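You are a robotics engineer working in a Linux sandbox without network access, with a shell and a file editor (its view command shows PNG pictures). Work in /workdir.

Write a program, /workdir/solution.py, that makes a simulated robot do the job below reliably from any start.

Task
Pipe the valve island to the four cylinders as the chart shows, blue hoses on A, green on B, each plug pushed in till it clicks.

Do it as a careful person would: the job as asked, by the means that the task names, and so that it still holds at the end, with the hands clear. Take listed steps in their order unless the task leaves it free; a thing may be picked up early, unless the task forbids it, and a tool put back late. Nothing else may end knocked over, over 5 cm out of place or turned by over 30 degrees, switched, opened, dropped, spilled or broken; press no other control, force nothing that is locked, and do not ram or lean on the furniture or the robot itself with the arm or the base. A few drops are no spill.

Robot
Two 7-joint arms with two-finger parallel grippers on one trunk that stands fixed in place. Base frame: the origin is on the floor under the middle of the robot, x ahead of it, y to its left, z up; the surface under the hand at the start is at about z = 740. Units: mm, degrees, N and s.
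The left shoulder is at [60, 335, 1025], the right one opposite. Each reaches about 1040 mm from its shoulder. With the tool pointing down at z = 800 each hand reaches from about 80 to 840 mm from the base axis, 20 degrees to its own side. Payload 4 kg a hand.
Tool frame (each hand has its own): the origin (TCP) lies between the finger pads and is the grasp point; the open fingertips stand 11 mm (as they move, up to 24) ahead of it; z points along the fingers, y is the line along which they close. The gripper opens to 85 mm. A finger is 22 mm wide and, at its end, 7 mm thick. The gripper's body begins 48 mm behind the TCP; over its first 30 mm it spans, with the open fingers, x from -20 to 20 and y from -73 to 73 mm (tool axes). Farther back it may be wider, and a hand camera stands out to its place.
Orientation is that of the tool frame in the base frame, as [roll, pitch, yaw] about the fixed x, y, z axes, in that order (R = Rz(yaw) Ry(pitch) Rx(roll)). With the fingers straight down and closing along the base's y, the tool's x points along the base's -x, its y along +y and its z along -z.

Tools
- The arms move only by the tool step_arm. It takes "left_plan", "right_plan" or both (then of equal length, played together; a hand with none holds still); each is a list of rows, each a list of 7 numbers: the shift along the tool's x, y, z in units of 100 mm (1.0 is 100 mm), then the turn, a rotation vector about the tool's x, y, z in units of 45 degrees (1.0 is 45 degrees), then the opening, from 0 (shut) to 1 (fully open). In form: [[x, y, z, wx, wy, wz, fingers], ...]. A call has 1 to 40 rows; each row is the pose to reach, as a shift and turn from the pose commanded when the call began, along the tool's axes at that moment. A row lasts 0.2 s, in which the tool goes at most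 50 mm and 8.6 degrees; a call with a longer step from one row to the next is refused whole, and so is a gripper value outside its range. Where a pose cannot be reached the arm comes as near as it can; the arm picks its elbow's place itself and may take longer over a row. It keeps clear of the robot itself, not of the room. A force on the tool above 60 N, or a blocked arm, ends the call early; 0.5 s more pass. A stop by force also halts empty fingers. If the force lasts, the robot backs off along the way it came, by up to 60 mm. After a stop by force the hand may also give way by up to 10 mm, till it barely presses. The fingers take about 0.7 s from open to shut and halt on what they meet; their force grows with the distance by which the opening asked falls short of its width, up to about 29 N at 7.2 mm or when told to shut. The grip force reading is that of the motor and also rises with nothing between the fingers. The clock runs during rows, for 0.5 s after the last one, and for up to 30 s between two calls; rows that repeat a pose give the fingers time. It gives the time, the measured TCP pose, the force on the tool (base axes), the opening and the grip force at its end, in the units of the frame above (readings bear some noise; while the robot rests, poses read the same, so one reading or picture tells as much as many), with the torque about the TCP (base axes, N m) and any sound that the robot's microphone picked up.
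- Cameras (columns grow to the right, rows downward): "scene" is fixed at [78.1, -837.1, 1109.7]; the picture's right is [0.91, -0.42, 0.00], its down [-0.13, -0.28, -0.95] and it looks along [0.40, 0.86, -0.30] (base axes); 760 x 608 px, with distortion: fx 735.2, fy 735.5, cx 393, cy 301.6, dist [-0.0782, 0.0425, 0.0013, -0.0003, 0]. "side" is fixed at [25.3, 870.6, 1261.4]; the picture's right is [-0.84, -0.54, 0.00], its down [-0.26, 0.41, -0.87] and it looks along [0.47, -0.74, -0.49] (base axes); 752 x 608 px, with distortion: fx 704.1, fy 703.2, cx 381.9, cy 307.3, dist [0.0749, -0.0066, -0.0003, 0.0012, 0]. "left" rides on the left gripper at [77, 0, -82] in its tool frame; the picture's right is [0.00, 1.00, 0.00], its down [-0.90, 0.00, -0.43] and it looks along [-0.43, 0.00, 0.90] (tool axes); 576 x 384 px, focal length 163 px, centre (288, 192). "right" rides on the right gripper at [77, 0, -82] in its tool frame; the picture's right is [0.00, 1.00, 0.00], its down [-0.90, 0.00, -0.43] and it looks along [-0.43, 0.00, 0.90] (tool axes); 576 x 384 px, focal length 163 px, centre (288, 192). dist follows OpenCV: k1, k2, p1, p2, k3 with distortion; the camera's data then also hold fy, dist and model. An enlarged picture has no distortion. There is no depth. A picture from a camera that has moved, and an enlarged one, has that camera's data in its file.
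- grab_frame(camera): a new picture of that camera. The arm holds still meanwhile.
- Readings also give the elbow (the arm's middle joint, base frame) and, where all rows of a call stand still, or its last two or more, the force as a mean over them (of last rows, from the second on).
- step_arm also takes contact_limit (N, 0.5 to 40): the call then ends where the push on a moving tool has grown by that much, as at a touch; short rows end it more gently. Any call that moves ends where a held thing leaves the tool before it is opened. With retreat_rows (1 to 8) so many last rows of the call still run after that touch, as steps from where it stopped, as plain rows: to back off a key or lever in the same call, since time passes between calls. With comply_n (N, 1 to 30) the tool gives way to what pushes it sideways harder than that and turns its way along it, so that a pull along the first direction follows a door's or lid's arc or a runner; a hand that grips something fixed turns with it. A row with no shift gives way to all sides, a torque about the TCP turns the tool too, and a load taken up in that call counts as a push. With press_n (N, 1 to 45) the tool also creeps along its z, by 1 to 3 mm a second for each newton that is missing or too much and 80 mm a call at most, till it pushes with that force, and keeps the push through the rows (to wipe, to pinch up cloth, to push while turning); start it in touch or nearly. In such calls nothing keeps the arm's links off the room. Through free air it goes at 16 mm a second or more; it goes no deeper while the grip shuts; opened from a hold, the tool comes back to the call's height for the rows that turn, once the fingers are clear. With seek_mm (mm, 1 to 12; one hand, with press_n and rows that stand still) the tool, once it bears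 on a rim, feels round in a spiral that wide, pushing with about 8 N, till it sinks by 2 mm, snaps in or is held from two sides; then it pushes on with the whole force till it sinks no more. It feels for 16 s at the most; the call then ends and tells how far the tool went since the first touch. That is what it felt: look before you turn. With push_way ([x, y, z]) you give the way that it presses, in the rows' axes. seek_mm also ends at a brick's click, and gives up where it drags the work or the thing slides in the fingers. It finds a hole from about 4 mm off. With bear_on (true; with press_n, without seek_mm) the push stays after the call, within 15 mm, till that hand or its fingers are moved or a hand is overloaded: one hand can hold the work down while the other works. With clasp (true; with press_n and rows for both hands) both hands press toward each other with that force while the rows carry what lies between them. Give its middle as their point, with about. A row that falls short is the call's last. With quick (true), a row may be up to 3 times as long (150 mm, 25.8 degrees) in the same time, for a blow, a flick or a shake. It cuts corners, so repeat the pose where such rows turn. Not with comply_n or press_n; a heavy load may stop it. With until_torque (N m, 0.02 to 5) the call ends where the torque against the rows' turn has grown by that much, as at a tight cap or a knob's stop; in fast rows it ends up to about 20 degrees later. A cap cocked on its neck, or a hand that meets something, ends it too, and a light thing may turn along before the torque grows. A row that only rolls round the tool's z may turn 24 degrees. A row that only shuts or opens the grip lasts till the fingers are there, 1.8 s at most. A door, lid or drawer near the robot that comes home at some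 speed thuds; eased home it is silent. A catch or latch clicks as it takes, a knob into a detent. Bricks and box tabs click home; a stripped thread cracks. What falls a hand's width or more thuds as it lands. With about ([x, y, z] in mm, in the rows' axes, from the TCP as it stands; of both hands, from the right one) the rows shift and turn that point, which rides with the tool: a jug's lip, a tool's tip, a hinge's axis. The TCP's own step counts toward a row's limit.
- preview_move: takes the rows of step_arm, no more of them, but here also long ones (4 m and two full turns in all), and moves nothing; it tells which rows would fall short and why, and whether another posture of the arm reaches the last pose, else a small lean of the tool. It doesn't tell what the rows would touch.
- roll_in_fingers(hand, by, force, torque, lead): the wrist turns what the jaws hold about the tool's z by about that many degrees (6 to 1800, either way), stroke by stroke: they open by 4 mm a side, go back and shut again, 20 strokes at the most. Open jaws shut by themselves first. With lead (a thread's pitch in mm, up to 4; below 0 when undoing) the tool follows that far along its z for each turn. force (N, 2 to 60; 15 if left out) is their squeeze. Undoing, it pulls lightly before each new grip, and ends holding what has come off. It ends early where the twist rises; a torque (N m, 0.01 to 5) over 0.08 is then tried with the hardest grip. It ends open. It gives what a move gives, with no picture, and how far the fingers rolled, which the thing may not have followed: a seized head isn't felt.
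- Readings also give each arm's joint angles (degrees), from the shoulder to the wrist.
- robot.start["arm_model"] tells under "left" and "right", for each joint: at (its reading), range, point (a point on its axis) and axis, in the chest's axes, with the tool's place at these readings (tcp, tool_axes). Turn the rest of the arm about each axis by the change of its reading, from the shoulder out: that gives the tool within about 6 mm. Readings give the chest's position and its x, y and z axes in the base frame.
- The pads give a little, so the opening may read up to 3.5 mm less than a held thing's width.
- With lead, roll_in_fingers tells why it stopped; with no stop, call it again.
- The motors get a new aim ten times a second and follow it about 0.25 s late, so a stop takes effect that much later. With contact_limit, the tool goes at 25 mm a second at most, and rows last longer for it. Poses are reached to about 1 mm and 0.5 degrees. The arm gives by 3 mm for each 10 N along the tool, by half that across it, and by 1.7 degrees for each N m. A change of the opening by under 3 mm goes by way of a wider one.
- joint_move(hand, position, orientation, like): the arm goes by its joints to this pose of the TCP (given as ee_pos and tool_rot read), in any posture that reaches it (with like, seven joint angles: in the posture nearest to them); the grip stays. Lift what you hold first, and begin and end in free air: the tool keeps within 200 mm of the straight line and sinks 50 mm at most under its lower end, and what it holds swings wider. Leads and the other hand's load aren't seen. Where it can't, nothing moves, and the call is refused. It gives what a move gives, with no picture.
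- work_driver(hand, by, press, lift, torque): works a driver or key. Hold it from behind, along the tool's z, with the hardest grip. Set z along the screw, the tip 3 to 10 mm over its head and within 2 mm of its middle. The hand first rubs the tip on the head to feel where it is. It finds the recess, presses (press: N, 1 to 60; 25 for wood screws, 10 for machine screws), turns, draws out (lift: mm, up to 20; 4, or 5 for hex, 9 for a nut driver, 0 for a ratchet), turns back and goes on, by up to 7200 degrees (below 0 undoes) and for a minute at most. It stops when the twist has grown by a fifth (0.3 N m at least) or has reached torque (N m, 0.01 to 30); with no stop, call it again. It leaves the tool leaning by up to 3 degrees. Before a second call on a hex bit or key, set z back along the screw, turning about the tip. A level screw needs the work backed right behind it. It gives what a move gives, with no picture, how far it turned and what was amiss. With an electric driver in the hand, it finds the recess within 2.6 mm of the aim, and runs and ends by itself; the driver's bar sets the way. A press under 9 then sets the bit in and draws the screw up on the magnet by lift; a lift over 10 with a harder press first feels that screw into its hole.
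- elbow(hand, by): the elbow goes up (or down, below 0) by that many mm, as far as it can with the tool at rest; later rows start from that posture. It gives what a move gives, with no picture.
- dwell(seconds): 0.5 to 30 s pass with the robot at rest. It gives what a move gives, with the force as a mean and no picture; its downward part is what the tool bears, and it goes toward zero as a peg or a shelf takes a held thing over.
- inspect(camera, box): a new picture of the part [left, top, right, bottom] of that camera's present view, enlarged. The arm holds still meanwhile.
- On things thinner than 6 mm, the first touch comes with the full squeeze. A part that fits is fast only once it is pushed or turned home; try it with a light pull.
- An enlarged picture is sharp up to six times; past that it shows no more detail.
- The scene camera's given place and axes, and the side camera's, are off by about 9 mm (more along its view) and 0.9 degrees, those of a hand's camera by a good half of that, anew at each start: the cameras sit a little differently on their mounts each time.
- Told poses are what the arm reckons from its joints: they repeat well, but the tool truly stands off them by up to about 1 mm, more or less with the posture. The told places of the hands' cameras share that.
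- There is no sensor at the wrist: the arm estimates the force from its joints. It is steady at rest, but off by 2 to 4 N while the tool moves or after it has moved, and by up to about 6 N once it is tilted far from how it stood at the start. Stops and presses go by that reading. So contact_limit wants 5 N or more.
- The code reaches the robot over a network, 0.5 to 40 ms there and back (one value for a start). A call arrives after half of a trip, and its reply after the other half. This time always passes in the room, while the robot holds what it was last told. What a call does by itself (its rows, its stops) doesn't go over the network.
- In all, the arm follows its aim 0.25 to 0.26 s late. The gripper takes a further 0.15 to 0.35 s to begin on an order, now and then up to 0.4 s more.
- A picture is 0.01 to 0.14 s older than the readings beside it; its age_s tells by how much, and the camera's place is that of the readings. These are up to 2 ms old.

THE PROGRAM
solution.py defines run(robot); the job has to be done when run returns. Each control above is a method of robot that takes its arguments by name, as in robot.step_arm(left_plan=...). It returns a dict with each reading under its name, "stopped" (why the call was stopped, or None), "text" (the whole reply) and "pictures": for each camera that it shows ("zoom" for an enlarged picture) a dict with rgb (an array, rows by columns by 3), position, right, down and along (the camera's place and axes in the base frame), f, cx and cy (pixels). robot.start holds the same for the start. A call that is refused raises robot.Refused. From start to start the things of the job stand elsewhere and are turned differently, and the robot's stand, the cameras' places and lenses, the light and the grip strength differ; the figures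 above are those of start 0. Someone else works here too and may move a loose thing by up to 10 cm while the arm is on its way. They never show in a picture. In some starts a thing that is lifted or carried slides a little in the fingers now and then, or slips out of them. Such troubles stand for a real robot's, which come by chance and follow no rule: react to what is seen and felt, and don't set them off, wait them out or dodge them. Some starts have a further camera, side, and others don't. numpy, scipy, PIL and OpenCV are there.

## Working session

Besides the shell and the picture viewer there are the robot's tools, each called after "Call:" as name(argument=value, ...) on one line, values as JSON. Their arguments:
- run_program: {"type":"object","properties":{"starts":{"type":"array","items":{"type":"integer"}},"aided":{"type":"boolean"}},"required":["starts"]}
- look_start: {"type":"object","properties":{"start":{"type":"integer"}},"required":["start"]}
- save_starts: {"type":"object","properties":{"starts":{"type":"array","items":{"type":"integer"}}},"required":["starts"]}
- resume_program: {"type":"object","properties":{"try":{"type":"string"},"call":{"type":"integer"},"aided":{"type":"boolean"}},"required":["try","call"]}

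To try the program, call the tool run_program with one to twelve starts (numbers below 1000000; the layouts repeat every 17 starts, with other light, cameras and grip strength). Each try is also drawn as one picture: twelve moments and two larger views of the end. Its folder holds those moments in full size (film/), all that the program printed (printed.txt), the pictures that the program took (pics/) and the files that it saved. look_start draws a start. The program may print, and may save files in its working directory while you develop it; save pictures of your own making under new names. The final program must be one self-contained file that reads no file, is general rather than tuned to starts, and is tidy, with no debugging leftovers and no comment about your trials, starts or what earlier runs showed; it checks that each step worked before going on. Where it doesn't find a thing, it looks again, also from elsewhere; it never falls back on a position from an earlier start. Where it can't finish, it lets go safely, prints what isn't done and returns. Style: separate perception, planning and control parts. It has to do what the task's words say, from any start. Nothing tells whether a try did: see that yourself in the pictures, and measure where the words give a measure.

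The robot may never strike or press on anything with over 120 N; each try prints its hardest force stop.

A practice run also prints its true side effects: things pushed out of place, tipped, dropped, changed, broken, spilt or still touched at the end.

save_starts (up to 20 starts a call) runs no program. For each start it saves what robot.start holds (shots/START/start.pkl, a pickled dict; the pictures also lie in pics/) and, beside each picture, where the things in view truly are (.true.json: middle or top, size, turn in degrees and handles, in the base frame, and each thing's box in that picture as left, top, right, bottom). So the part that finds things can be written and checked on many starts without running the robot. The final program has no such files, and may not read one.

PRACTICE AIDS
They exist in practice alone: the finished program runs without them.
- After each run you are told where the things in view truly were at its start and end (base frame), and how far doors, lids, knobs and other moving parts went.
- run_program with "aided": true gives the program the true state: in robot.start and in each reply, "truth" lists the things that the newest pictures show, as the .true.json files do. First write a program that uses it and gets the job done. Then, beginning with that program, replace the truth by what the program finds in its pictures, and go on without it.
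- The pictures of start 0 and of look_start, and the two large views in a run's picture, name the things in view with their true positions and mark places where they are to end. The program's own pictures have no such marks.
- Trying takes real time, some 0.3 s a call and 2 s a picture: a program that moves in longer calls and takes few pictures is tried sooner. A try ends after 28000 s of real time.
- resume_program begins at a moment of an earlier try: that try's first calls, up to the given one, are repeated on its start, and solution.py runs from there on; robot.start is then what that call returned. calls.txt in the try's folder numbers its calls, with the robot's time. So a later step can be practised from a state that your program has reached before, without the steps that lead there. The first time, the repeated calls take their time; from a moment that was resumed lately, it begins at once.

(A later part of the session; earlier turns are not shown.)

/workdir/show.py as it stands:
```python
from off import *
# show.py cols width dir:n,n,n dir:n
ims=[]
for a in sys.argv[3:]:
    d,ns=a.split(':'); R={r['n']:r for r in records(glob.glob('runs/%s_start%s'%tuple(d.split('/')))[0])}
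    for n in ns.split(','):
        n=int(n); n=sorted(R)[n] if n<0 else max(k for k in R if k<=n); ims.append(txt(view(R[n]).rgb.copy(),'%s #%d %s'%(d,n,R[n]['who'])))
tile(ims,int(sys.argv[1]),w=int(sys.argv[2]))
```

Call:
run_program(starts=[45,46,35,41,43,44,40,50,37], aided=true)

```text
start 45: the program ran to its end; ended at 872 s after 615 calls; force stops 0; side effects: none; picture: runs/014_start45/film.png
truly, at the start (base frame, mm): blue air hose middle [434.0, 324.0, 745.0]; blue hose plug middle [401.0, 509.0, 747.0], turned -1.0 degrees; blue hose plug middle [468.0, 139.0, 747.0], turned 15.0 degrees; green air hose middle [317.0, 277.0, 743.0]; green hose plug middle [265.0, 457.0, 747.0], turned 12.0 degrees; green hose plug middle [345.0, 93.0, 747.0], turned 12.0 degrees; blue air hose middle [390.0, 303.0, 743.0]; blue hose plug middle [363.0, 488.0, 747.0], turned 4.0 degrees; blue hose plug middle [392.0, 116.0, 747.0], turned 4.0 degrees; green air hose middle [452.0, 261.0, 743.0]; green hose plug middle [488.0, 444.0, 747.0], turned -24.0 degrees; green hose plug middle [430.0, 74.0, 747.0], turned 2.0 degrees; blue air hose middle [291.0, -177.0, 745.0]; blue hose plug middle [218.0, -11.0, 747.0], turned 28.0 degrees; blue hose plug middle [292.0, -358.0, 747.0], turned -6.0 degrees; green air hose middle [274.0, -83.0, 743.0]
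truly, at the end (base frame, mm): blue air hose middle [396.0, 207.0, 776.0]; blue hose plug middle [476.0, 330.0, 786.0], turned 92.0 degrees; blue hose plug middle [476.0, 85.0, 786.0], turned 92.0 degrees; green air hose middle [376.0, 166.0, 775.0]; green hose plug middle [476.0, 213.0, 786.0], turned -90.0 degrees; green hose plug middle [476.0, 115.0, 786.0], turned 91.0 degrees; blue air hose middle [377.0, 194.0, 774.0]; blue hose plug middle [476.0, 243.0, 786.0], turned -90.0 degrees; blue hose plug middle [476.0, 145.0, 786.0], turned 91.0 degrees; green air hose middle [401.0, 182.0, 770.0]; green hose plug middle [476.0, 300.0, 786.0], turned -89.0 degrees; green hose plug middle [476.0, 56.0, 786.0], turned 88.0 degrees; blue air hose middle [377.0, -83.0, 770.0]; blue hose plug middle [476.0, -35.0, 786.0], turned -91.0 degrees; blue hose plug middle [476.0, -133.0, 786.0], turned 89.0 degrees; green air hose middle [377.0, -113.0, 773.0]

start 46: the program ran to its end; ended at 1285 s after 1281 calls; force stops 0; side effects: none; picture: runs/014_start46/film.png
truly, at the start (base frame, mm): blue air hose middle [423.0, 202.0, 743.0]; blue hose plug middle [400.0, 388.0, 747.0], turned 3.0 degrees; blue hose plug middle [422.0, 15.0, 747.0], turned 3.0 degrees; green air hose middle [616.0, 164.0, 743.0]; green hose plug middle [596.0, 351.0, 747.0], turned -1.0 degrees; green hose plug middle [617.0, -23.0, 747.0], turned 1.0 degrees; blue air hose middle [520.0, 255.0, 743.0]; blue hose plug middle [521.0, 442.0, 747.0], turned -4.0 degrees; blue hose plug middle [495.0, 70.0, 747.0], turned -4.0 degrees; green air hose middle [624.0, 243.0, 745.0]; green hose plug middle [619.0, 430.0, 747.0], turned -1.0 degrees; green hose plug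 middle [594.0, 60.0, 747.0], turned -8.0 degrees; blue air hose middle [457.0, -231.0, 743.0]; blue hose plug middle [433.0, -46.0, 747.0], turned 4.0 degrees; blue hose plug middle [458.0, -418.0, 747.0], turned 4.0 degrees; green air hose middle [529.0, -249.0, 743.0]
truly, at the end (base frame, mm): blue air hose middle [527.0, 189.0, 769.0]; blue hose plug middle [626.0, 243.0, 786.0], turned -89.0 degrees; blue hose plug middle [626.0, 146.0, 786.0], turned 89.0 degrees; green air hose middle [528.0, 166.0, 771.0]; green hose plug middle [626.0, 213.0, 786.0], turned -90.0 degrees; green hose plug middle [626.0, 115.0, 786.0], turned 91.0 degrees; blue air hose middle [550.0, 206.0, 774.0]; blue hose plug middle [626.0, 330.0, 786.0], turned -89.0 degrees; blue hose plug middle [626.0, 85.0, 786.0], turned 91.0 degrees; green air hose middle [550.0, 178.0, 771.0]; green hose plug middle [626.0, 300.0, 786.0], turned -89.0 degrees; green hose plug middle [626.0, 56.0, 786.0], turned 88.0 degrees; blue air hose middle [527.0, -83.0, 776.0]; blue hose plug middle [626.0, -35.0, 786.0], turned -91.0 degrees; blue hose plug middle [626.0, -133.0, 786.0], turned 90.0 degrees; green air hose middle [527.0, -115.0, 772.0]

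start 35: the program ran to its end; ended at 900 s after 612 calls; force stops 0; side effects: none; picture: runs/014_start35/film.png
truly, at the start (base frame, mm): blue air hose middle [406.0, 288.0, 743.0]; blue hose plug middle [381.0, 473.0, 747.0], turned 4.0 degrees; blue hose plug middle [408.0, 101.0, 747.0], turned 4.0 degrees; green air hose middle [466.0, 250.0, 743.0]; green hose plug middle [454.0, 437.0, 747.0], turned 0.0 degrees; green hose plug middle [452.0, 64.0, 747.0], turned 0.0 degrees; blue air hose middle [497.0, 312.0, 743.0]; blue hose plug middle [484.0, 499.0, 747.0], turned 0.0 degrees; blue hose plug middle [486.0, 126.0, 747.0], turned 0.0 degrees; green air hose middle [565.0, 266.0, 743.0]; green hose plug middle [584.0, 452.0, 747.0], turned -10.0 degrees; green hose plug middle [522.0, 84.0, 747.0], turned -9.0 degrees; blue air hose middle [543.0, -263.0, 743.0]; blue hose plug middle [561.0, -78.0, 747.0], turned -11.0 degrees; blue hose plug middle [497.0, -443.0, 747.0], turned -12.0 degrees; green air hose middle [579.0, -129.0, 743.0]
truly, at the end (base frame, mm): blue air hose middle [477.0, 196.0, 769.0]; blue hose plug middle [576.0, 243.0, 786.0], turned -91.0 degrees; blue hose plug middle [575.0, 145.0, 786.0], turned 90.0 degrees; green air hose middle [477.0, 167.0, 768.0]; green hose plug middle [575.0, 213.0, 786.0], turned -91.0 degrees; green hose plug middle [576.0, 115.0, 786.0], turned 90.0 degrees; blue air hose middle [500.0, 207.0, 770.0]; blue hose plug middle [575.0, 330.0, 786.0], turned -91.0 degrees; blue hose plug middle [576.0, 85.0, 786.0], turned 91.0 degrees; green air hose middle [499.0, 177.0, 771.0]; green hose plug middle [575.0, 300.0, 786.0], turned -89.0 degrees; green hose plug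 middle [576.0, 55.0, 786.0], turned 89.0 degrees; blue air hose middle [499.0, -96.0, 774.0]; blue hose plug middle [576.0, 25.0, 786.0], turned -89.0 degrees; blue hose plug middle [576.0, -220.0, 786.0], turned 89.0 degrees; green air hose middle [479.0, -116.0, 770.0]

start 41: the program ran to its end; ended at 796 s after 558 calls; force stops 0; side effects: none; picture: runs/014_start41/film.png
truly, at the start (base frame, mm): blue air hose middle [539.0, 339.0, 743.0]; blue hose plug middle [536.0, 526.0, 747.0], turned -3.0 degrees; blue hose plug middle [519.0, 154.0, 747.0], turned -2.0 degrees; green air hose middle [505.0, 277.0, 743.0]; green hose plug middle [509.0, 464.0, 747.0], turned -5.0 degrees; green hose plug middle [477.0, 93.0, 747.0], turned -5.0 degrees; blue air hose middle [589.0, 249.0, 743.0]; blue hose plug middle [568.0, 435.0, 747.0], turned 3.0 degrees; blue hose plug middle [587.0, 62.0, 747.0], turned 3.0 degrees; green air hose middle [656.0, 301.0, 743.0]; green hose plug middle [652.0, 487.0, 747.0], turned -2.0 degrees; green hose plug middle [636.0, 115.0, 747.0], turned -2.0 degrees; blue air hose middle [504.0, -219.0, 743.0]; blue hose plug middle [488.0, -33.0, 747.0], turned 1.0 degrees; blue hose plug middle [496.0, -406.0, 747.0], turned 1.0 degrees; green air hose middle [595.0, -263.0, 743.0]
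truly, at the end (base frame, mm): blue air hose middle [577.0, 197.0, 770.0]; blue hose plug middle [676.0, 244.0, 786.0], turned -92.0 degrees; blue hose plug middle [676.0, 145.0, 786.0], turned 89.0 degrees; green air hose middle [577.0, 166.0, 772.0]; green hose plug middle [676.0, 213.0, 786.0], turned -90.0 degrees; green hose plug middle [676.0, 115.0, 786.0], turned 90.0 degrees; blue air hose middle [600.0, 206.0, 774.0]; blue hose plug middle [676.0, 330.0, 786.0], turned -90.0 degrees; blue hose plug middle [676.0, 85.0, 786.0], turned 91.0 degrees; green air hose middle [600.0, 177.0, 771.0]; green hose plug middle [676.0, 300.0, 786.0], turned -88.0 degrees; green hose plug middle [676.0, 55.0, 786.0], turned 89.0 degrees; blue air hose middle [577.0, -83.0, 774.0]; blue hose plug middle [676.0, -35.0, 786.0], turned -91.0 degrees; blue hose plug middle [676.0, -133.0, 786.0], turned 89.0 degrees; green air hose middle [599.0, -123.0, 774.0]

start 43: the program ran to its end; ended at 967 s after 674 calls; force stops 0; side effects: none; picture: runs/014_start43/film.png
truly, at the start (base frame, mm): blue air hose middle [444.0, 383.0, 743.0]; blue hose plug middle [451.0, 568.0, 747.0], turned 1.0 degrees; blue hose plug middle [411.0, 200.0, 747.0], turned -1.0 degrees; green air hose middle [466.0, 312.0, 745.0]; green hose plug middle [412.0, 485.0, 747.0], turned 22.0 degrees; green hose plug middle [443.0, 134.0, 747.0], turned -14.0 degrees; blue air hose middle [574.0, 372.0, 747.0]; blue hose plug middle [566.0, 560.0, 747.0], turned -1.0 degrees; blue hose plug middle [568.0, 183.0, 747.0], turned 7.0 degrees; green air hose middle [553.0, 312.0, 743.0]; green hose plug middle [536.0, 499.0, 747.0], turned -5.0 degrees; green hose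 plug middle [565.0, 125.0, 747.0], turned 8.0 degrees; blue air hose middle [458.0, -202.0, 743.0]; blue hose plug middle [427.0, -18.0, 747.0], turned 6.0 degrees; blue hose plug middle [466.0, -389.0, 747.0], turned 6.0 degrees; green air hose middle [389.0, -127.0, 743.0]
truly, at the end (base frame, mm): blue air hose middle [477.0, 246.0, 771.0]; blue hose plug middle [576.0, 293.0, 786.0], turned -90.0 degrees; blue hose plug middle [576.0, 195.0, 786.0], turned 90.0 degrees; green air hose middle [478.0, 221.0, 770.0]; green hose plug middle [576.0, 263.0, 786.0], turned -89.0 degrees; green hose plug middle [576.0, 165.0, 786.0], turned 91.0 degrees; blue air hose middle [499.0, 256.0, 770.0]; blue hose plug middle [576.0, 380.0, 786.0], turned 89.0 degrees; blue hose plug middle [576.0, 135.0, 786.0], turned -89.0 degrees; green air hose middle [502.0, 228.0, 768.0]; green hose plug middle [575.0, 350.0, 786.0], turned -89.0 degrees; green hose plug middle [576.0, 106.0, 786.0], turned 88.0 degrees; blue air hose middle [478.0, -33.0, 767.0]; blue hose plug middle [576.0, 15.0, 786.0], turned -89.0 degrees; blue hose plug middle [576.0, -83.0, 786.0], turned 91.0 degrees; green air hose middle [475.0, -65.0, 774.0]

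start 44: the program ran to its end; ended at 829 s after 571 calls; force stops 0; side effects: none; picture: runs/014_start44/film.png
truly, at the start (base frame, mm): blue air hose middle [493.0, 183.0, 745.0]; blue hose plug middle [559.0, 358.0, 747.0], turned -34.0 degrees; blue hose plug middle [440.0, 3.0, 747.0], turned -10.0 degrees; green air hose middle [497.0, 248.0, 743.0]; green hose plug middle [449.0, 428.0, 747.0], turned 7.0 degrees; green hose plug middle [523.0, 64.0, 747.0], turned 10.0 degrees; blue air hose middle [575.0, 293.0, 743.0]; blue hose plug middle [557.0, 479.0, 747.0], turned 2.0 degrees; blue hose plug middle [569.0, 106.0, 747.0], turned 2.0 degrees; green air hose middle [673.0, 314.0, 743.0]; green hose plug middle [656.0, 501.0, 747.0], turned 2.0 degrees; green hose plug middle [667.0, 128.0, 747.0], turned 2.0 degrees; blue air hose middle [501.0, -124.0, 744.0]; blue hose plug middle [479.0, 61.0, 747.0], turned 3.0 degrees; blue hose plug middle [500.0, -311.0, 747.0], turned 3.0 degrees; green air hose middle [515.0, -198.0, 743.0]
truly, at the end (base frame, mm): blue air hose middle [577.0, 196.0, 771.0]; blue hose plug middle [676.0, 244.0, 786.0], turned -92.0 degrees; blue hose plug middle [676.0, 145.0, 786.0], turned 91.0 degrees; green air hose middle [577.0, 165.0, 773.0]; green hose plug middle [676.0, 213.0, 786.0], turned -89.0 degrees; green hose plug middle [676.0, 115.0, 786.0], turned 90.0 degrees; blue air hose middle [599.0, 207.0, 774.0]; blue hose plug middle [676.0, 330.0, 786.0], turned -90.0 degrees; blue hose plug middle [676.0, 85.0, 786.0], turned 90.0 degrees; green air hose middle [599.0, 178.0, 771.0]; green hose plug middle [675.0, 300.0, 786.0], turned -89.0 degrees; green hose plug middle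 [676.0, 55.0, 786.0], turned 89.0 degrees; blue air hose middle [577.0, -88.0, 770.0]; blue hose plug middle [676.0, -35.0, 786.0], turned -90.0 degrees; blue hose plug middle [676.0, -133.0, 786.0], turned 89.0 degrees; green air hose middle [576.0, -113.0, 773.0]

start 40: the program ran to its end; ended at 867 s after 597 calls; force stops 0; side effects: none; picture: runs/014_start40/film.png
truly, at the start (base frame, mm): blue air hose middle [284.0, 124.0, 743.0]; blue hose plug middle [270.0, 311.0, 747.0], turned 1.0 degrees; blue hose plug middle [274.0, -62.0, 747.0], turned 1.0 degrees; green air hose middle [342.0, 132.0, 743.0]; green hose plug middle [312.0, 316.0, 747.0], turned 6.0 degrees; green hose plug middle [348.0, -55.0, 747.0], turned 6.0 degrees; blue air hose middle [396.0, 123.0, 743.0]; blue hose plug middle [384.0, 310.0, 747.0], turned 0.0 degrees; blue hose plug middle [384.0, -63.0, 747.0], turned 0.0 degrees; green air hose middle [461.0, 115.0, 743.0]; green hose plug middle [443.0, 301.0, 747.0], turned 2.0 degrees; green hose plug middle [454.0, -72.0, 747.0], turned 2.0 degrees; blue air hose middle [309.0, -368.0, 745.0]; blue hose plug middle [361.0, -190.0, 747.0], turned -34.0 degrees; blue hose plug middle [283.0, -555.0, 747.0], turned -1.0 degrees; green air hose middle [305.0, -309.0, 745.0]
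truly, at the end (base frame, mm): blue air hose middle [377.0, 45.0, 773.0]; blue hose plug middle [476.0, 94.0, 786.0], turned -91.0 degrees; blue hose plug middle [476.0, -5.0, 786.0], turned 90.0 degrees; green air hose middle [377.0, 17.0, 772.0]; green hose plug middle [476.0, 63.0, 786.0], turned -91.0 degrees; green hose plug middle [476.0, -35.0, 786.0], turned 90.0 degrees; blue air hose middle [400.0, 58.0, 774.0]; blue hose plug middle [476.0, 180.0, 786.0], turned -90.0 degrees; blue hose plug middle [476.0, -65.0, 786.0], turned 90.0 degrees; green air hose middle [401.0, 28.0, 772.0]; green hose plug middle [476.0, 150.0, 786.0], turned -90.0 degrees; green hose plug middle [476.0, -95.0, 786.0], turned 89.0 degrees; blue air hose middle [401.0, -247.0, 774.0]; blue hose plug middle [476.0, -125.0, 786.0], turned -90.0 degrees; blue hose plug middle [477.0, -370.0, 786.0], turned 90.0 degrees; green air hose middle [416.0, -277.0, 770.0]

start 50: the program ran to its end; ended at 1172 s after 811 calls; force stops 0; side effects: none; picture: runs/014_start50/film.png
truly, at the start (base frame, mm): blue air hose middle [374.0, 238.0, 743.0]; blue hose plug middle [387.0, 424.0, 747.0], turned -8.0 degrees; blue hose plug middle [338.0, 54.0, 747.0], turned -8.0 degrees; green air hose middle [572.0, 360.0, 747.0]; green hose plug middle [562.0, 546.0, 747.0], turned 5.0 degrees; green hose plug middle [540.0, 177.0, 748.0], turned -2.0 degrees; blue air hose middle [512.0, 327.0, 743.0]; blue hose plug middle [512.0, 514.0, 747.0], turned -4.0 degrees; blue hose plug middle [488.0, 142.0, 747.0], turned -4.0 degrees; green air hose middle [567.0, 259.0, 743.0]; green hose plug middle [543.0, 443.0, 747.0], turned -3.0 degrees; green hose plug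 middle [565.0, 73.0, 747.0], turned -1.0 degrees; blue air hose middle [383.0, -197.0, 743.0]; blue hose plug middle [345.0, -14.0, 747.0], turned 8.0 degrees; blue hose plug middle [398.0, -384.0, 747.0], turned 8.0 degrees; green air hose middle [427.0, -173.0, 743.0]
truly, at the end (base frame, mm): blue air hose middle [504.0, 198.0, 764.0]; blue hose plug middle [576.0, 330.0, 786.0], turned -90.0 degrees; blue hose plug middle [576.0, 85.0, 786.0], turned 90.0 degrees; green air hose middle [500.0, 181.0, 772.0]; green hose plug middle [575.0, 300.0, 786.0], turned -90.0 degrees; green hose plug middle [575.0, 55.0, 786.0], turned 87.0 degrees; blue air hose middle [478.0, 198.0, 767.0]; blue hose plug middle [576.0, 243.0, 786.0], turned -90.0 degrees; blue hose plug middle [576.0, 145.0, 786.0], turned 90.0 degrees; green air hose middle [486.0, 189.0, 765.0]; green hose plug middle [576.0, 213.0, 786.0], turned -89.0 degrees; green hose plug middle [576.0, 115.0, 786.0], turned 87.0 degrees; blue air hose middle [476.0, -84.0, 772.0]; blue hose plug middle [575.0, -35.0, 786.0], turned -91.0 degrees; blue hose plug middle [576.0, -133.0, 786.0], turned 90.0 degrees; green air hose middle [477.0, -115.0, 771.0]

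start 37: the program ran to its end; ended at 1094 s after 841 calls; force stops 0; side effects: air blue3 hose c on the floor; picture: runs/014_start37/film.png
truly, at the start (base frame, mm): blue air hose middle [343.0, 209.0, 745.0]; blue hose plug middle [327.0, 392.0, 747.0], turned 6.0 degrees; blue hose plug middle [308.0, 27.0, 747.0], turned -11.0 degrees; green air hose middle [327.0, 111.0, 743.0]; green hose plug middle [289.0, 292.0, 747.0], turned 8.0 degrees; green hose plug middle [319.0, -73.0, 747.0], turned -6.0 degrees; blue air hose middle [406.0, 226.0, 743.0]; blue hose plug middle [372.0, 410.0, 747.0], turned 7.0 degrees; blue hose plug middle [417.0, 39.0, 747.0], turned 7.0 degrees; green air hose middle [465.0, 238.0, 743.0]; green hose plug middle [419.0, 420.0, 747.0], turned 10.0 degrees; green hose plug middle [487.0, 53.0, 747.0], turned 10.0 degrees; blue air hose middle [338.0, -249.0, 743.0]; blue hose plug middle [335.0, -62.0, 747.0], turned -4.0 degrees; blue hose plug middle [318.0, -435.0, 747.0], turned -3.0 degrees; green air hose middle [379.0, -190.0, 743.0]
truly, at the end (base frame, mm): blue air hose middle [427.0, 146.0, 770.0]; blue hose plug middle [526.0, 194.0, 786.0], turned -91.0 degrees; blue hose plug middle [526.0, 95.0, 786.0], turned 90.0 degrees; green air hose middle [427.0, 109.0, 780.0]; green hose plug middle [526.0, 163.0, 786.0], turned -90.0 degrees; green hose plug middle [526.0, 65.0, 786.0], turned 91.0 degrees; blue air hose middle [450.0, 157.0, 773.0]; blue hose plug middle [526.0, 280.0, 786.0], turned -90.0 degrees; blue hose plug middle [526.0, 35.0, 786.0], turned 90.0 degrees; green air hose middle [451.0, 127.0, 771.0]; green hose plug middle [526.0, 250.0, 786.0], turned -89.0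 degrees; green hose plug middle [526.0, 5.0, 786.0], turned 90.0 degrees; blue air hose middle [219.0, -122.0, 16.0]; blue hose plug middle [87.0, -183.0, 53.0], turned 30.0 degrees; blue hose plug middle [346.0, 12.0, 7.0], turned 150.0 degrees; green air hose middle [426.0, -165.0, 774.0]
Not done: the blue hose of valve 4 is not in the valve or the cylinder.
```

```bash
cd /workdir; python3 sum.py 014; cat lg.sh; cat dev/log.py
```

```text
014_start35 t900 7 [i12] 1 shiftT@149 [i-18] 6 0 5 3 4 2 [r-25] 8 shiftT@364 14 no-examine@402 shiftT@429 [i24] 9 15 [i42] 10 12 [p20] 11 13 OK6
014_start37 t1094 [r10] 7 [i18] 1 6 0 4 2 [i6] shiftT@250 5 3 [r-20] 8 [i6] 14 [i-24] 9 STOP#415 FAIL15@415 15 11 13 STOP#526 no-push_home@532 FAIL10@555 no-choose_start@572 J#584 no-choose_start@587 BAD [('b', -1)]
014_start40 t867 J#13 [r20] 7 [i18] 1 [i12] 6 0 5 3 4 2 shiftT@313 [r-20] 9 15 8 shiftF@409 shiftT@424 14 11 13 no-choose_start@505 shiftT@520 [r10] 10 12 OK6
014_start41 t796 [r10] 7 [i18] 1 6 [i36] 0 4 [i36] 2 5 3 9 [i42] 15 11 shiftT@402 [p-6] 13 8 [i24] 14 10 12 OK6
014_start43 t968 no-match_words@61 shiftT@98 [r25] 7 [i12] 1 no-find_tube@163 shiftF@163 [i30] shiftT@176 [i-24] 6 no-take@220 shiftF@220 [p-8] STOP#232 shiftT@234 no-take@251 shiftF@251 shiftT@263 0 5 3 [i30] 4 2 [r-15] 9 15 STOP#471 FAIL8@471 8 [i30] 14 10 12 11 13 OK6
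014_start44 t829 shiftT@83 7 [i24] 1 [i30] 6 [i12] 0 4 2 5 3 [r-15] 9 15 8 14 10 shiftT@463 [i30] 12 11 13 OK6
014_start45 t872 7 [i6r-15] 1 [r25] 6 [i30] FAIL0@165 0 [i36] 4 2 5 3 9 [i24] 15 8 14 10 12 11 no-free_ends@517 shiftT@538 no-free_ends@541 shiftT@562 13 OK6
014_start46 t1285 [i-6r15] 7 [r-20p-7] shiftT@116 1 no-examine@160 shiftF@160 no-examine@169 shiftF@169 no-examine@178 shiftF@178 no-examine@196 shiftF@196 no-examine@205 shiftF@205 no-examine@214 shiftF@214 no-examine@232 shiftF@232 no-examine@241 shiftF@241 no-examine@250 shiftF@250 no-examine@268 shiftF@268 no-examine@277 shiftF@277 no-examine@286 shiftF@286 6 0 no-examine@356 shiftF@356 no-examine@365 shiftF@365 no-examine@374 shiftF@374 no-examine@392 shiftF@392 no-examine@401 shiftF@401 no-examine@410 shiftF@410 no-examine@428 shiftF@428 OK6
014_start50 t1172 shiftF@77 [r25] STOP#89 shiftT@91 [p-7] 7 [i18r-15] 1 STOP#169 shiftT@171 shiftT@193 shiftF@211 shiftT@223 [i-18] shiftT@245 6 shiftT@297 0 shiftT@344 shiftF@362 shiftF@371 shiftF@380 shiftT@401 no-take@416 no-take_plug@416 [i18p-8] STOP#456 5 [i-24] shiftT@483 3 4 2 8 [i30] 14 9 15 11 13 10 12 OK6
#!/bin/bash
# lg.sh run start from to
awk -v a=$3 -v b=$4 '{n=$1; gsub(/[#@]/,"",n); if(n+0>=a&&n+0<=b)print}' runs/$1_start$2/log.txt | grep -v " look " | sed -E 's/ +/ /g; s/\/[0-9]+ / /; s/step_ //' | if [ -z "$5" ]; then sed -E 's/ j \[[^]]*\]//'; else cat; fi | cut -c1-200

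# ---------------- dev wrapper ----------------
import time as _time, pickle as _pickle, traceback as _tb
np.set_printoptions(precision=1,suppress=True,linewidth=220)
_LOG=[None,0,0]; _TMAX=1300
def log(*a):
    if _LOG[0] is None: _LOG[0]=open('log.txt','w')
    _LOG[0].write(' '.join(('%.2f'%x if isinstance(x,(float,np.floating)) else str(x)) for x in a)+'\n'); _LOG[0].flush()
class Spy:
    def __init__(s,r): s.r=r; s.start=r.start; s.Refused=r.Refused; s.n=0; s.t0=_time.time(); _LOG[0]=None
    def __getattr__(s,k):
        f=getattr(s.r,k)
        def g(**kw):
            s.n+=1; _LOG[1]=s.n
            try: r=f(**kw)
            except s.r.Refused as e:
                log('  #%d %s REFUSED %s'%(s.n,k,e)); raise
            s.last=r
            if r.get('t',0)>_TMAX: raise TimeoutError('dev limit')
            h=kw.get('hand') or ('left' if 'left_plan' in kw else 'right' if 'right_plan' in kw else None)
            if k=='preview_move':
                if 'short' in r['text']: log('  #%d preview'%s.n,r['text'][22:130])
            elif h: log('  #%d %s %s t%.0f/%.0f'%(s.n,k[:5],h[0],r['t'],_time.time()-s.t0),np.array(r[h+'_ee_pos']),np.round(r[h+'_tool_rot']).astype(int),'F',np.array(r[h+'_ft_force']),'g',r[h+'_grip_width'],'j',np.round(r[h+'_joint angles']).astype(int),r.get('heard') or '',(r['stopped'] or '').replace('the force on the tool changed by as much as was asked','CONTACT').split('; the commanded')[0][:140])
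            return r
        return g
_look=Arm.look
def _spy_look(self,point,zoom):
    v=_look(self,point,zoom); r=self.robot.last; pic=dict(r['pictures']['zoom'])
    pic['rgb']=cv2.imencode('.jpg',pic['rgb'][:,:,::-1],[cv2.IMWRITE_JPEG_QUALITY,97,cv2.IMWRITE_JPEG_SAMPLING_FACTOR,cv2.IMWRITE_JPEG_SAMPLING_FACTOR_444])[1].tobytes()
    import sys; pic['position']=v.told.origin; pic['right'],pic['down'],pic['along']=v.told.axes.T
    who=sys._getframe(1).f_code.co_name; v.n=self.robot.n
    _pickle.dump(dict(n=v.n,pic=pic,mount=self.mount,who=who,arm=self.name,point=np.array(point),pose=(self.pose.origin,self.pose.axes),width=self.width,table=self.table_z,panel=self.panel and (self.panel.origin,self.panel.axes),truth=r.get('truth')),open('views.pkl','ab'))
    log('  #%d look %s'%(v.n,who))
    return v
Arm.look=_spy_look
def _f(x):
    if isinstance(x,Shift): return 'Shift(%s r%.0f -> %s)'%(_f(x.handle),x.handle.radius,_f(x.goal))
    if isinstance(x,Frame):
        o=x.origin if _P[0] is None or x.origin[2]<500 or isinstance(x,Panel) else _P[0].local(x.origin)
        return '%s<%.1f %.1f %.1f h%.1f p%.1f>'%(getattr(x,'colour','')[:1]+('' if getattr(x,'seen',1) else '?'),*o,x.heading,x.pitch)
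    if isinstance(x,Scene): return 'Scene#%d(%d plugs,%d paired)'%(x.view.n,len(x.plugs),sum(p.mate is not None for p in x.plugs))
    if isinstance(x,dict): return ' '.join('%s:%s'%(k,_f(v)) for k,v in x.items())
    if isinstance(x,View): return '#%d'%x.n
    if isinstance(x,(list,tuple)): return '('+','.join(_f(y) for y in x[:4])+')'
    if isinstance(x,(float,np.floating)): return '%.2f'%x
    if isinstance(x,np.ndarray) and x.size>8: return 'arr'
    return str(x)
_P=[None]
def _trace(name,owner=None,extra=None):
    f=getattr(owner,name) if owner else globals()[name]
    def g(*a,**k):
        if a and isinstance(a[0],Arm): _P[0]=a[0].panel
        r=f(*a,**k); log('@%d'%_LOG[1],name,_f(r),_f(extra(*a)) if extra else ''); return r
    if owner: setattr(owner,name,g)
    else: globals()[name]=g
for _n in 'look_over choose_end check_ports take_plug adjust match_words read_chart choose_start examine plan_shift shift_hose enter push_home find_tube'.split(): _trace(_n)
_trace('feel_table',extra=lambda a:a.panel); _trace('spot_panel',extra=lambda a:a.panel)
_trace('take',extra=lambda a,h,g,e:(a.width,g.local(a.pose.origin),'in %s'%e,'roll %.0f pitch %.0f'%(np.degrees(np.arcsin(g.axes[2,1])),-g.pitch)))
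_trace('line_up',extra=lambda a,h,p:(h,p)); _trace('seat',extra=lambda *a:a[2]); _trace('free_ends',Scene)
_fin=Job.finish
def _finish(job):
    a=job.arms[1]
    if a.panel is not None and a.robot.start.get('truth') is not None:
        a.visit(a.panel.world([-170,0,400]),0,spot=a.lens.camera.origin); got=[]
        for y in (230,-230):
            a.look(a.panel.world([-60,y,0]),3.2)
            T=a.robot.last['truth']; T=T['things'] if isinstance(T,dict) else T
            for t in T:
                if 'air hose' in t['name']:
                    C=a.panel.local(t['corners']); C=C[np.argsort(-C[:,0])[:2]]; P=np.argmin(abs(PORT_OFFSETS-C[:,1:2]),1)
                    got.append([t['name'][0],*{int(p) if np.linalg.norm(c-[-29,PORT_OFFSETS[p],46])<5 else -1 for p,c in zip(P,C)}])
        a.look(a.panel.world([-90,0,0]),2.0)
        want={('bg'[l[0]%2],*sorted(l)) for l in [(4,2),(5,3),(6,0),(7,1),(8,14),(9,15),(10,12),(11,13)]}
        got={(g[0],*sorted(g[1:])) for g in got}
        log('@ RESULT','OK%d'%len(got) if got<=want else 'BAD %s'%sorted(got-want))
    _fin(job)
Job.finish=_finish
_run=run
def run(robot):
    try: _run(Spy(robot))
    except Exception: log(_tb.format_exc()); print('DEV CRASH',_tb.format_exc()[-300:])
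```

```bash
cd /workdir; ./lg.sh 014 37 500 590 | cut -c1-180
```

```text
 #500 r t714 [ 518.9 -213.8 803.9] [-180 -1 -180] F [-1. -0.1 -2. ] g 15.10 snap stopped in row 10 (right hand): CONTACT
 #501 r t716 [ 518.4 -213.7 803.5] [-180 0 -180] F [ 8.6 0. -6.2] g 15.10 
 #502 r t716 [ 518.4 -213.7 803.5] [-180 0 -180] F [ 5. -0.1 -3.2] g 15.10 
@502 push_home True 
 #503 r t718 [ 518.4 -213.7 803.5] [-180 0 -180] F [ 1.4 -0.2 -0.5] g 19.50 
 #504 r t723 [ 516.2 -213.6 900.3] [-180 0 -180] F [ 0.3 0.2 -3.3] g 19.50 
@504 seat True 13
 #506 r t725 [ 452.1 -230.9 1077.7] [-180 0 -180] F [-1.8 -0.1 -0.1] g 21.30 
@507 look_over #507 
@507 choose_start (b<-200.2 -57.5 6.5 h87.0 p0.0>,10) 
 #509 r t729 [337.5 9.6 865.5] [180 0 -93] F [-0.5 0.2 -0.2] g 21.30 
 #512 r t731 [334.4 -70.5 861.9] [-180 0 -92] F [-2.2 -0.8 -0.6] g 21.30 
@513 examine (b<-200.3 -59.1 6.5 h85.7 p-0.0>,#510) 
 #515 r t732 [333. -73. 815.6] [-180 0 -94] F [-0.6 -0.3 -0.2] g 21.30 
 #516 r t734 [334.4 -73.1 782.7] [180 0 -94] F [-0.6 -1.2 -0.8] g 21.30 
 #517 r t735 [333.1 -72.4 763.9] [180 0 -94] F [-1.1 -0.4 -0.3] g 21.30 
 #518 r t737 [333.1 -72.3 763.9] [-180 0 -94] F [-0.7 -0.7 1.7] g 15.10 
@518 take True (15.10,[-0.7 0.5 0.6],in 0,roll 0 pitch -0)
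@519 take_plug b<-2.7 -0.0 17.5 h-180.0 p0.0> 
 #520 r t740 [332.8 -72.6 831. ] [-180 0 -94] F [-0.6 -2.3 -0.9] g 15.10 
 #521 r t744 [489.7 -85.4 802.5] [ 180 0 -180] F [-0.4 0.2 0.2] g 15.10 
 #522 r t745 [491.8 -85.8 803.9] [180 0 180] F [-1.9 0.2 0.9] g 15.10 
@523 line_up (b<-3.4 0.5 17.0 h-179.4 p-1.7>,<0.1 -75.1 46.1 h-0.0 p-0.0>) (b<-2.7 -0.0 17.5 h-180.0 p0.0>,10)
 #524 r t746 [502.6 -87.1 803.2] [ 180 -2 -179] F [-1.4 -2.2 0.3] g 15.10 
 #525 r t748 [508. -86.7 802.7] [-180 -2 -179] F [-10.1 -1.3 3. ] g 15.10 
 #526 r t759 [516.6 -90.3 803.9] [ 179 -2 -179] F [-0.6 -0.5 -1.4] g 13.30 stopped in row 2 (right hand): it sank and bears again, or is held from two sides
@526 enter True 
 #527 r t761 [521.5 -89.9 802.2] [ 179 -3 -179] F [-0.5 -1.5 -0.6] g 13.30 stopped in row 7 (right hand): CONTACT
 #528 r t762 [516.3 -90.2 803.9] [ 178 -2 -179] F [ 0.1 0.5 -0.3] g 13.30 
 #529 r t765 [522.3 -89.7 803.7] [ 179 -3 -179] F [-0.5 0.1 0. ] g 13.30 stopped in row 9 (right hand): CONTACT
 #530 r t766 [518.7 -89.9 804. ] [ 179 -3 -179] F [ 0.1 1.1 -0.2] g 13.30 
 #531 r t769 [522.4 -89.3 804.1] [ 179 -3 -179] F [-3.2 -0.2 1.9] g 13.30 stopped in row 10 (right hand): CONTACT
 #532 r t770 [517.5 -90.1 804.1] [ 179 -2 -179] F [-0.2 0. 0.9] g 13.30 
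@532 push_home False 
 #533 r t772 [492.4 -86.9 802.8] [-180 -2 -179] F [ 1.4 -0.3 1. ] g 13.30 
 #534 r t773 [492.2 -86. 802.9] [-180 -2 -179] F [ 0.7 -0.9 0.6] g 13.30 
@535 line_up (b<-3.7 0.3 17.0 h-179.8 p-1.5>,<0.0 -74.9 46.0 h-0.0 p-0.0>) (b<-3.4 0.5 17.0 h-179.4 p-1.7>,10)
 #536 r t774 [502.1 -86.4 802.8] [ 180 -2 -180] F [-1.1 -1.4 -0.4] g 13.30 
 #537 r t776 [511.4 -86.3 803.6] [-180 -1 180] F [-1.3 -0.4 -1.9] g 13.30 
@537 enter True 
 #538 r t779 [522.9 -85.9 802.6] [-180 -2 180] F [-2.8 0.4 -0.9] g 13.30 stopped in row 10 (right hand): CONTACT
 #539 r t780 [518.2 -86.1 803.4] [-180 -1 -180] F [-0.5 0.8 -1.3] g 13.30 
 #540 r t782 [522.7 -86.1 802.3] [-180 -2 180] F [-1.1 0. 1.3] g 13.30 stopped in row 9 (right hand): CONTACT
 #541 r t784 [519. -86.6 803. ] [-180 -1 180] F [-1.5 0. 0.4] g 13.30 
 #542 r t786 [522.9 -85.8 802.1] [-180 -2 180] F [-2.3 -0.9 0.2] g 13.30 stopped in row 10 (right hand): CONTACT
 #543 r t788 [518.5 -86.4 803.5] [-180 -1 180] F [0.3 1. 0.5] g 13.30 
@543 push_home False 
 #544 r t790 [492.2 -86.1 802.7] [180 -2 180] F [ 1.5 -0.8 0. ] g 13.30 
 #545 r t791 [491.7 -86.1 802.9] [ 180 -1 -180] F [ 0.1 -0.6 -0.1] g 13.30 
@546 line_up (b<-3.7 0.2 17.1 h179.9 p-0.9>,<0.1 -74.9 46.1 h-0.0 p-0.0>) (b<-3.7 0.3 17.0 h-179.8 p-1.5>,10)
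 #547 r t792 [502. -86.6 803. ] [-180 -1 -180] F [ 0.4 -0.8 -0.1] g 13.30 
 #548 r t794 [511.7 -85.5 803. ] [-180 -1 180] F [-2.8 -0.6 1.2] g 13.30 
@548 enter True 
 #549 r t796 [523. -85.8 802.2] [180 -1 180] F [-1. -1.3 -2.5] g 13.30 stopped in row 11 (right hand): CONTACT
 #550 r t798 [518.8 -85.7 803. ] [180 -1 180] F [ 0.3 -1.1 -0.8] g 13.30 
 #551 r t800 [523.2 -85.6 802.5] [-180 -2 180] F [-1.9 -1.9 1.6] g 13.30 stopped in row 9 (right hand): CONTACT
 #552 r t801 [519.2 -85.2 803.1] [180 -1 180] F [ 0.5 -1.9 0.4] g 13.30 
 #553 r t804 [523.2 -85.1 802.3] [180 -1 180] F [-2.1 -0.5 -1.4] g 13.30 stopped in row 10 (right hand): CONTACT
 #554 r t805 [518.5 -85.3 803.9] [-180 0 180] F [-0.5 -0.4 -0.9] g 13.30 
@554 push_home False 
 #555 r t807 [491.8 -86.6 803.1] [-180 -1 180] F [-1.3 -1.1 -0.9] g 13.30 
@555 seat False 10
@555 plan_shift Shift(b<-200.5 -62.1 6.5 h85.7 p-0.0> r8 -> <-170.7 -66.0 9.0 h85.7 p0.0>) 
 #556 r t816 [362.1 -75.1 788.9] [180 0 -94] F [-0.5 0.8 4. ] g 13.30 
 #557 r t818 [363.1 -74. 785.5] [-180 0 -94] F [-0.2 0.8 4.5] g 13.30 stopped in row 4 (right hand): CONTACT
 #558 r t820 [363.3 -73.6 786.8] [-180 0 -94] F [-0.2 -0.9 1. ] g 30.40 
 #559 r t825 [363.4 -77.1 896.3] [-180 0 -94] F [-0.7 -1.5 -1.9] g 30.40 thud, thud 
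 #560 r t826 [363.1 -77.6 899.8] [-180 0 -94] F [ 0.2 -2.1 -1.1] g 30.40 
 #562 r t829 [541.9 -70.9 917.8] [-180 0 180] F [-1.9 -0.4 -0.2] g 30.40 
 #565 r t831 [586.6 -71.2 917.7] [ 180 0 -180] F [-0.3 -1.5 -2.4] g 30.40 
 #568 r t832 [491.5 -70.7 918.6] [ 180 0 -180] F [ 0.2 -1.2 -0.4] g 30.40 
@569 check_ports 10:None 
 #571 r t835 [ 450.6 -229.1 1078.2] [-180 0 180] F [-0.5 -2.3 -0.4] g 21.30 
@572 look_over #572 
@572 choose_start (None,None) 
 #574 r t837 [ 482.6 -410.9 1078.7] [ 180 0 -180] F [1.2 0.7 0.2] g 21.30 
@575 look_over #575 
@575 choose_start (None,None) 
 #577 r t840 [ 460.8 -50.5 1077.9] [180 0 180] F [-0.3 -1.7 -2. ] g 21.30 
@578 look_over #578 
@578 choose_start (None,None) 
 #580 r t843 [ 581.9 -350.8 1078.1] [180 0 180] F [-0.4 0.3 -0.6] g 21.30 
@581 look_over #581 
@581 choose_start (None,None) 
 #583 r t845 [ 381.6 -270.8 1078. ] [-180 0 180] F [ 0.4 -1.1 -0.7] g 21.30 
 #584 joint r t848 [ 470. -500.1 1089.6] [-180 0 -180] F [-0.2 -1. -1.4] g 21.30 
 #586 r t850 [ 381.2 -270.5 1079.3] [180 0 180] F [ 0.1 -0.1 -0.9] g 21.30 
@587 look_over #587 
@587 choose_start (None,None) 
 #589 r t853 [ 461.5 119.7 1077.6] [180 0 180] F [-0.7 0.2 -0.5] g 21.30 
@590 look_over #590 
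@590 choose_start (None,None) 
```

```bash
cd /workdir; python3 show.py 3 560 014/37:507,523,535,546,563,572; ./lg.sh 014 37 395 425 | cut -c1-200; ls runs/014_start37/ runs/014_start37/film
```

```text
 #395 r t576 [518.8 -56.2 803.2] [ 180 0 -179] F [ 8. 1.6 -2.4] g 15.10 
 #396 r t577 [518.9 -56.3 803.4] [ 180 0 -179] F [ 3.9 1.4 -2.6] g 15.10 
@396 push_home True 
 #397 r t579 [518.9 -56.2 803.3] [ 180 0 -179] F [ 0.2 0.5 -1.3] g 19.50 
 #398 r t583 [517.3 -56.7 900.5] [ 180 0 -179] F [ 0. -0.2 -0.3] g 19.50 
@398 seat True 9
 #400 r t585 [ 452.4 -230. 1078.2] [ 180 0 -180] F [-0.3 -2.1 -1.1] g 20.80 
@401 look_over #401 
@401 free_ends ((-13.81,g<-96.7 -348.5 6.5 h-85.5 p0.0>)) 
@401 choose_end (g<-96.7 -348.5 6.5 h-85.5 p0.0>,True) 
 #403 r t591 [ 443.7 -437.8 865.4] [180 0 94] F [-0.3 -0.6 -0.1] g 20.80 
 #406 r t592 [ 437. -357.9 861.7] [-180 0 92] F [ 1.7 -0.9 -1.2] g 20.80 
@407 examine (g<-96.6 -346.9 6.5 h-85.5 p-0.0>,#404) 
 #409 r t594 [ 436.7 -354.2 816. ] [-180 0 95] F [ 1.2 -1.5 0.3] g 20.80 
 #410 r t596 [ 437.2 -355.7 782.2] [-180 0 95] F [0.5 0.2 0.8] g 20.80 
 #411 r t597 [ 437.3 -355.3 764.6] [180 0 94] F [-0.5 0.5 0. ] g 20.80 
 #412 r t598 [ 437.4 -355.2 764.8] [180 0 94] F [-1.1 -0.1 -0.6] g 15.10 
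@412 take True (15.10,[-0.2 0.3 -0.3],in 0,roll 0 pitch -0)
@413 take_plug g<-3.1 0.0 18.4 h180.0 p-0.0> 
 #414 r t602 [ 437.1 -354.8 830.2] [180 0 94] F [ 1.2 -0.6 -1.2] g 0.00 
 #415 r t602 [ 437.1 -354.8 830.1] [180 0 94] F [ 0.8 0. -1.6] g 0.00 stopped in row 1 (right hand): the held thing left the tool
@415 seat False 15
 #416 r t604 [ 437. -354.8 830. ] [180 0 94] F [ 1.3 -0.3 -1.9] g 20.80 
 #417 r t607 [ 436.7 -354.2 899.9] [180 0 94] F [-0.2 -0.1 -0.2] g 20.80 
 #419 r t610 [ 541.3 -242.6 918.1] [180 0 180] F [-2.8 -0.5 -0.8] g 20.80 
 #422 r t612 [ 587.1 -241.9 917.8] [180 0 180] F [-0.5 0.1 -1.5] g 20.80 
 #425 r t614 [ 491.4 -242.1 918.4] [ 180 0 -180] F [-0.4 -1.3 -1.4] g 20.80 
runs/014_start37/:
calls.txt
film
film.png
log.txt
pics
printed.txt
solution.py
views.pkl

runs/014_start37/film:
00_0s.png
01_49s.png
02_89s.png
03_132s.png
04_191s.png
05_272s.png
06_376s.png
07_517s.png
08_709s.png
09_829s.png
10_969s.png
11_1094s.png
```

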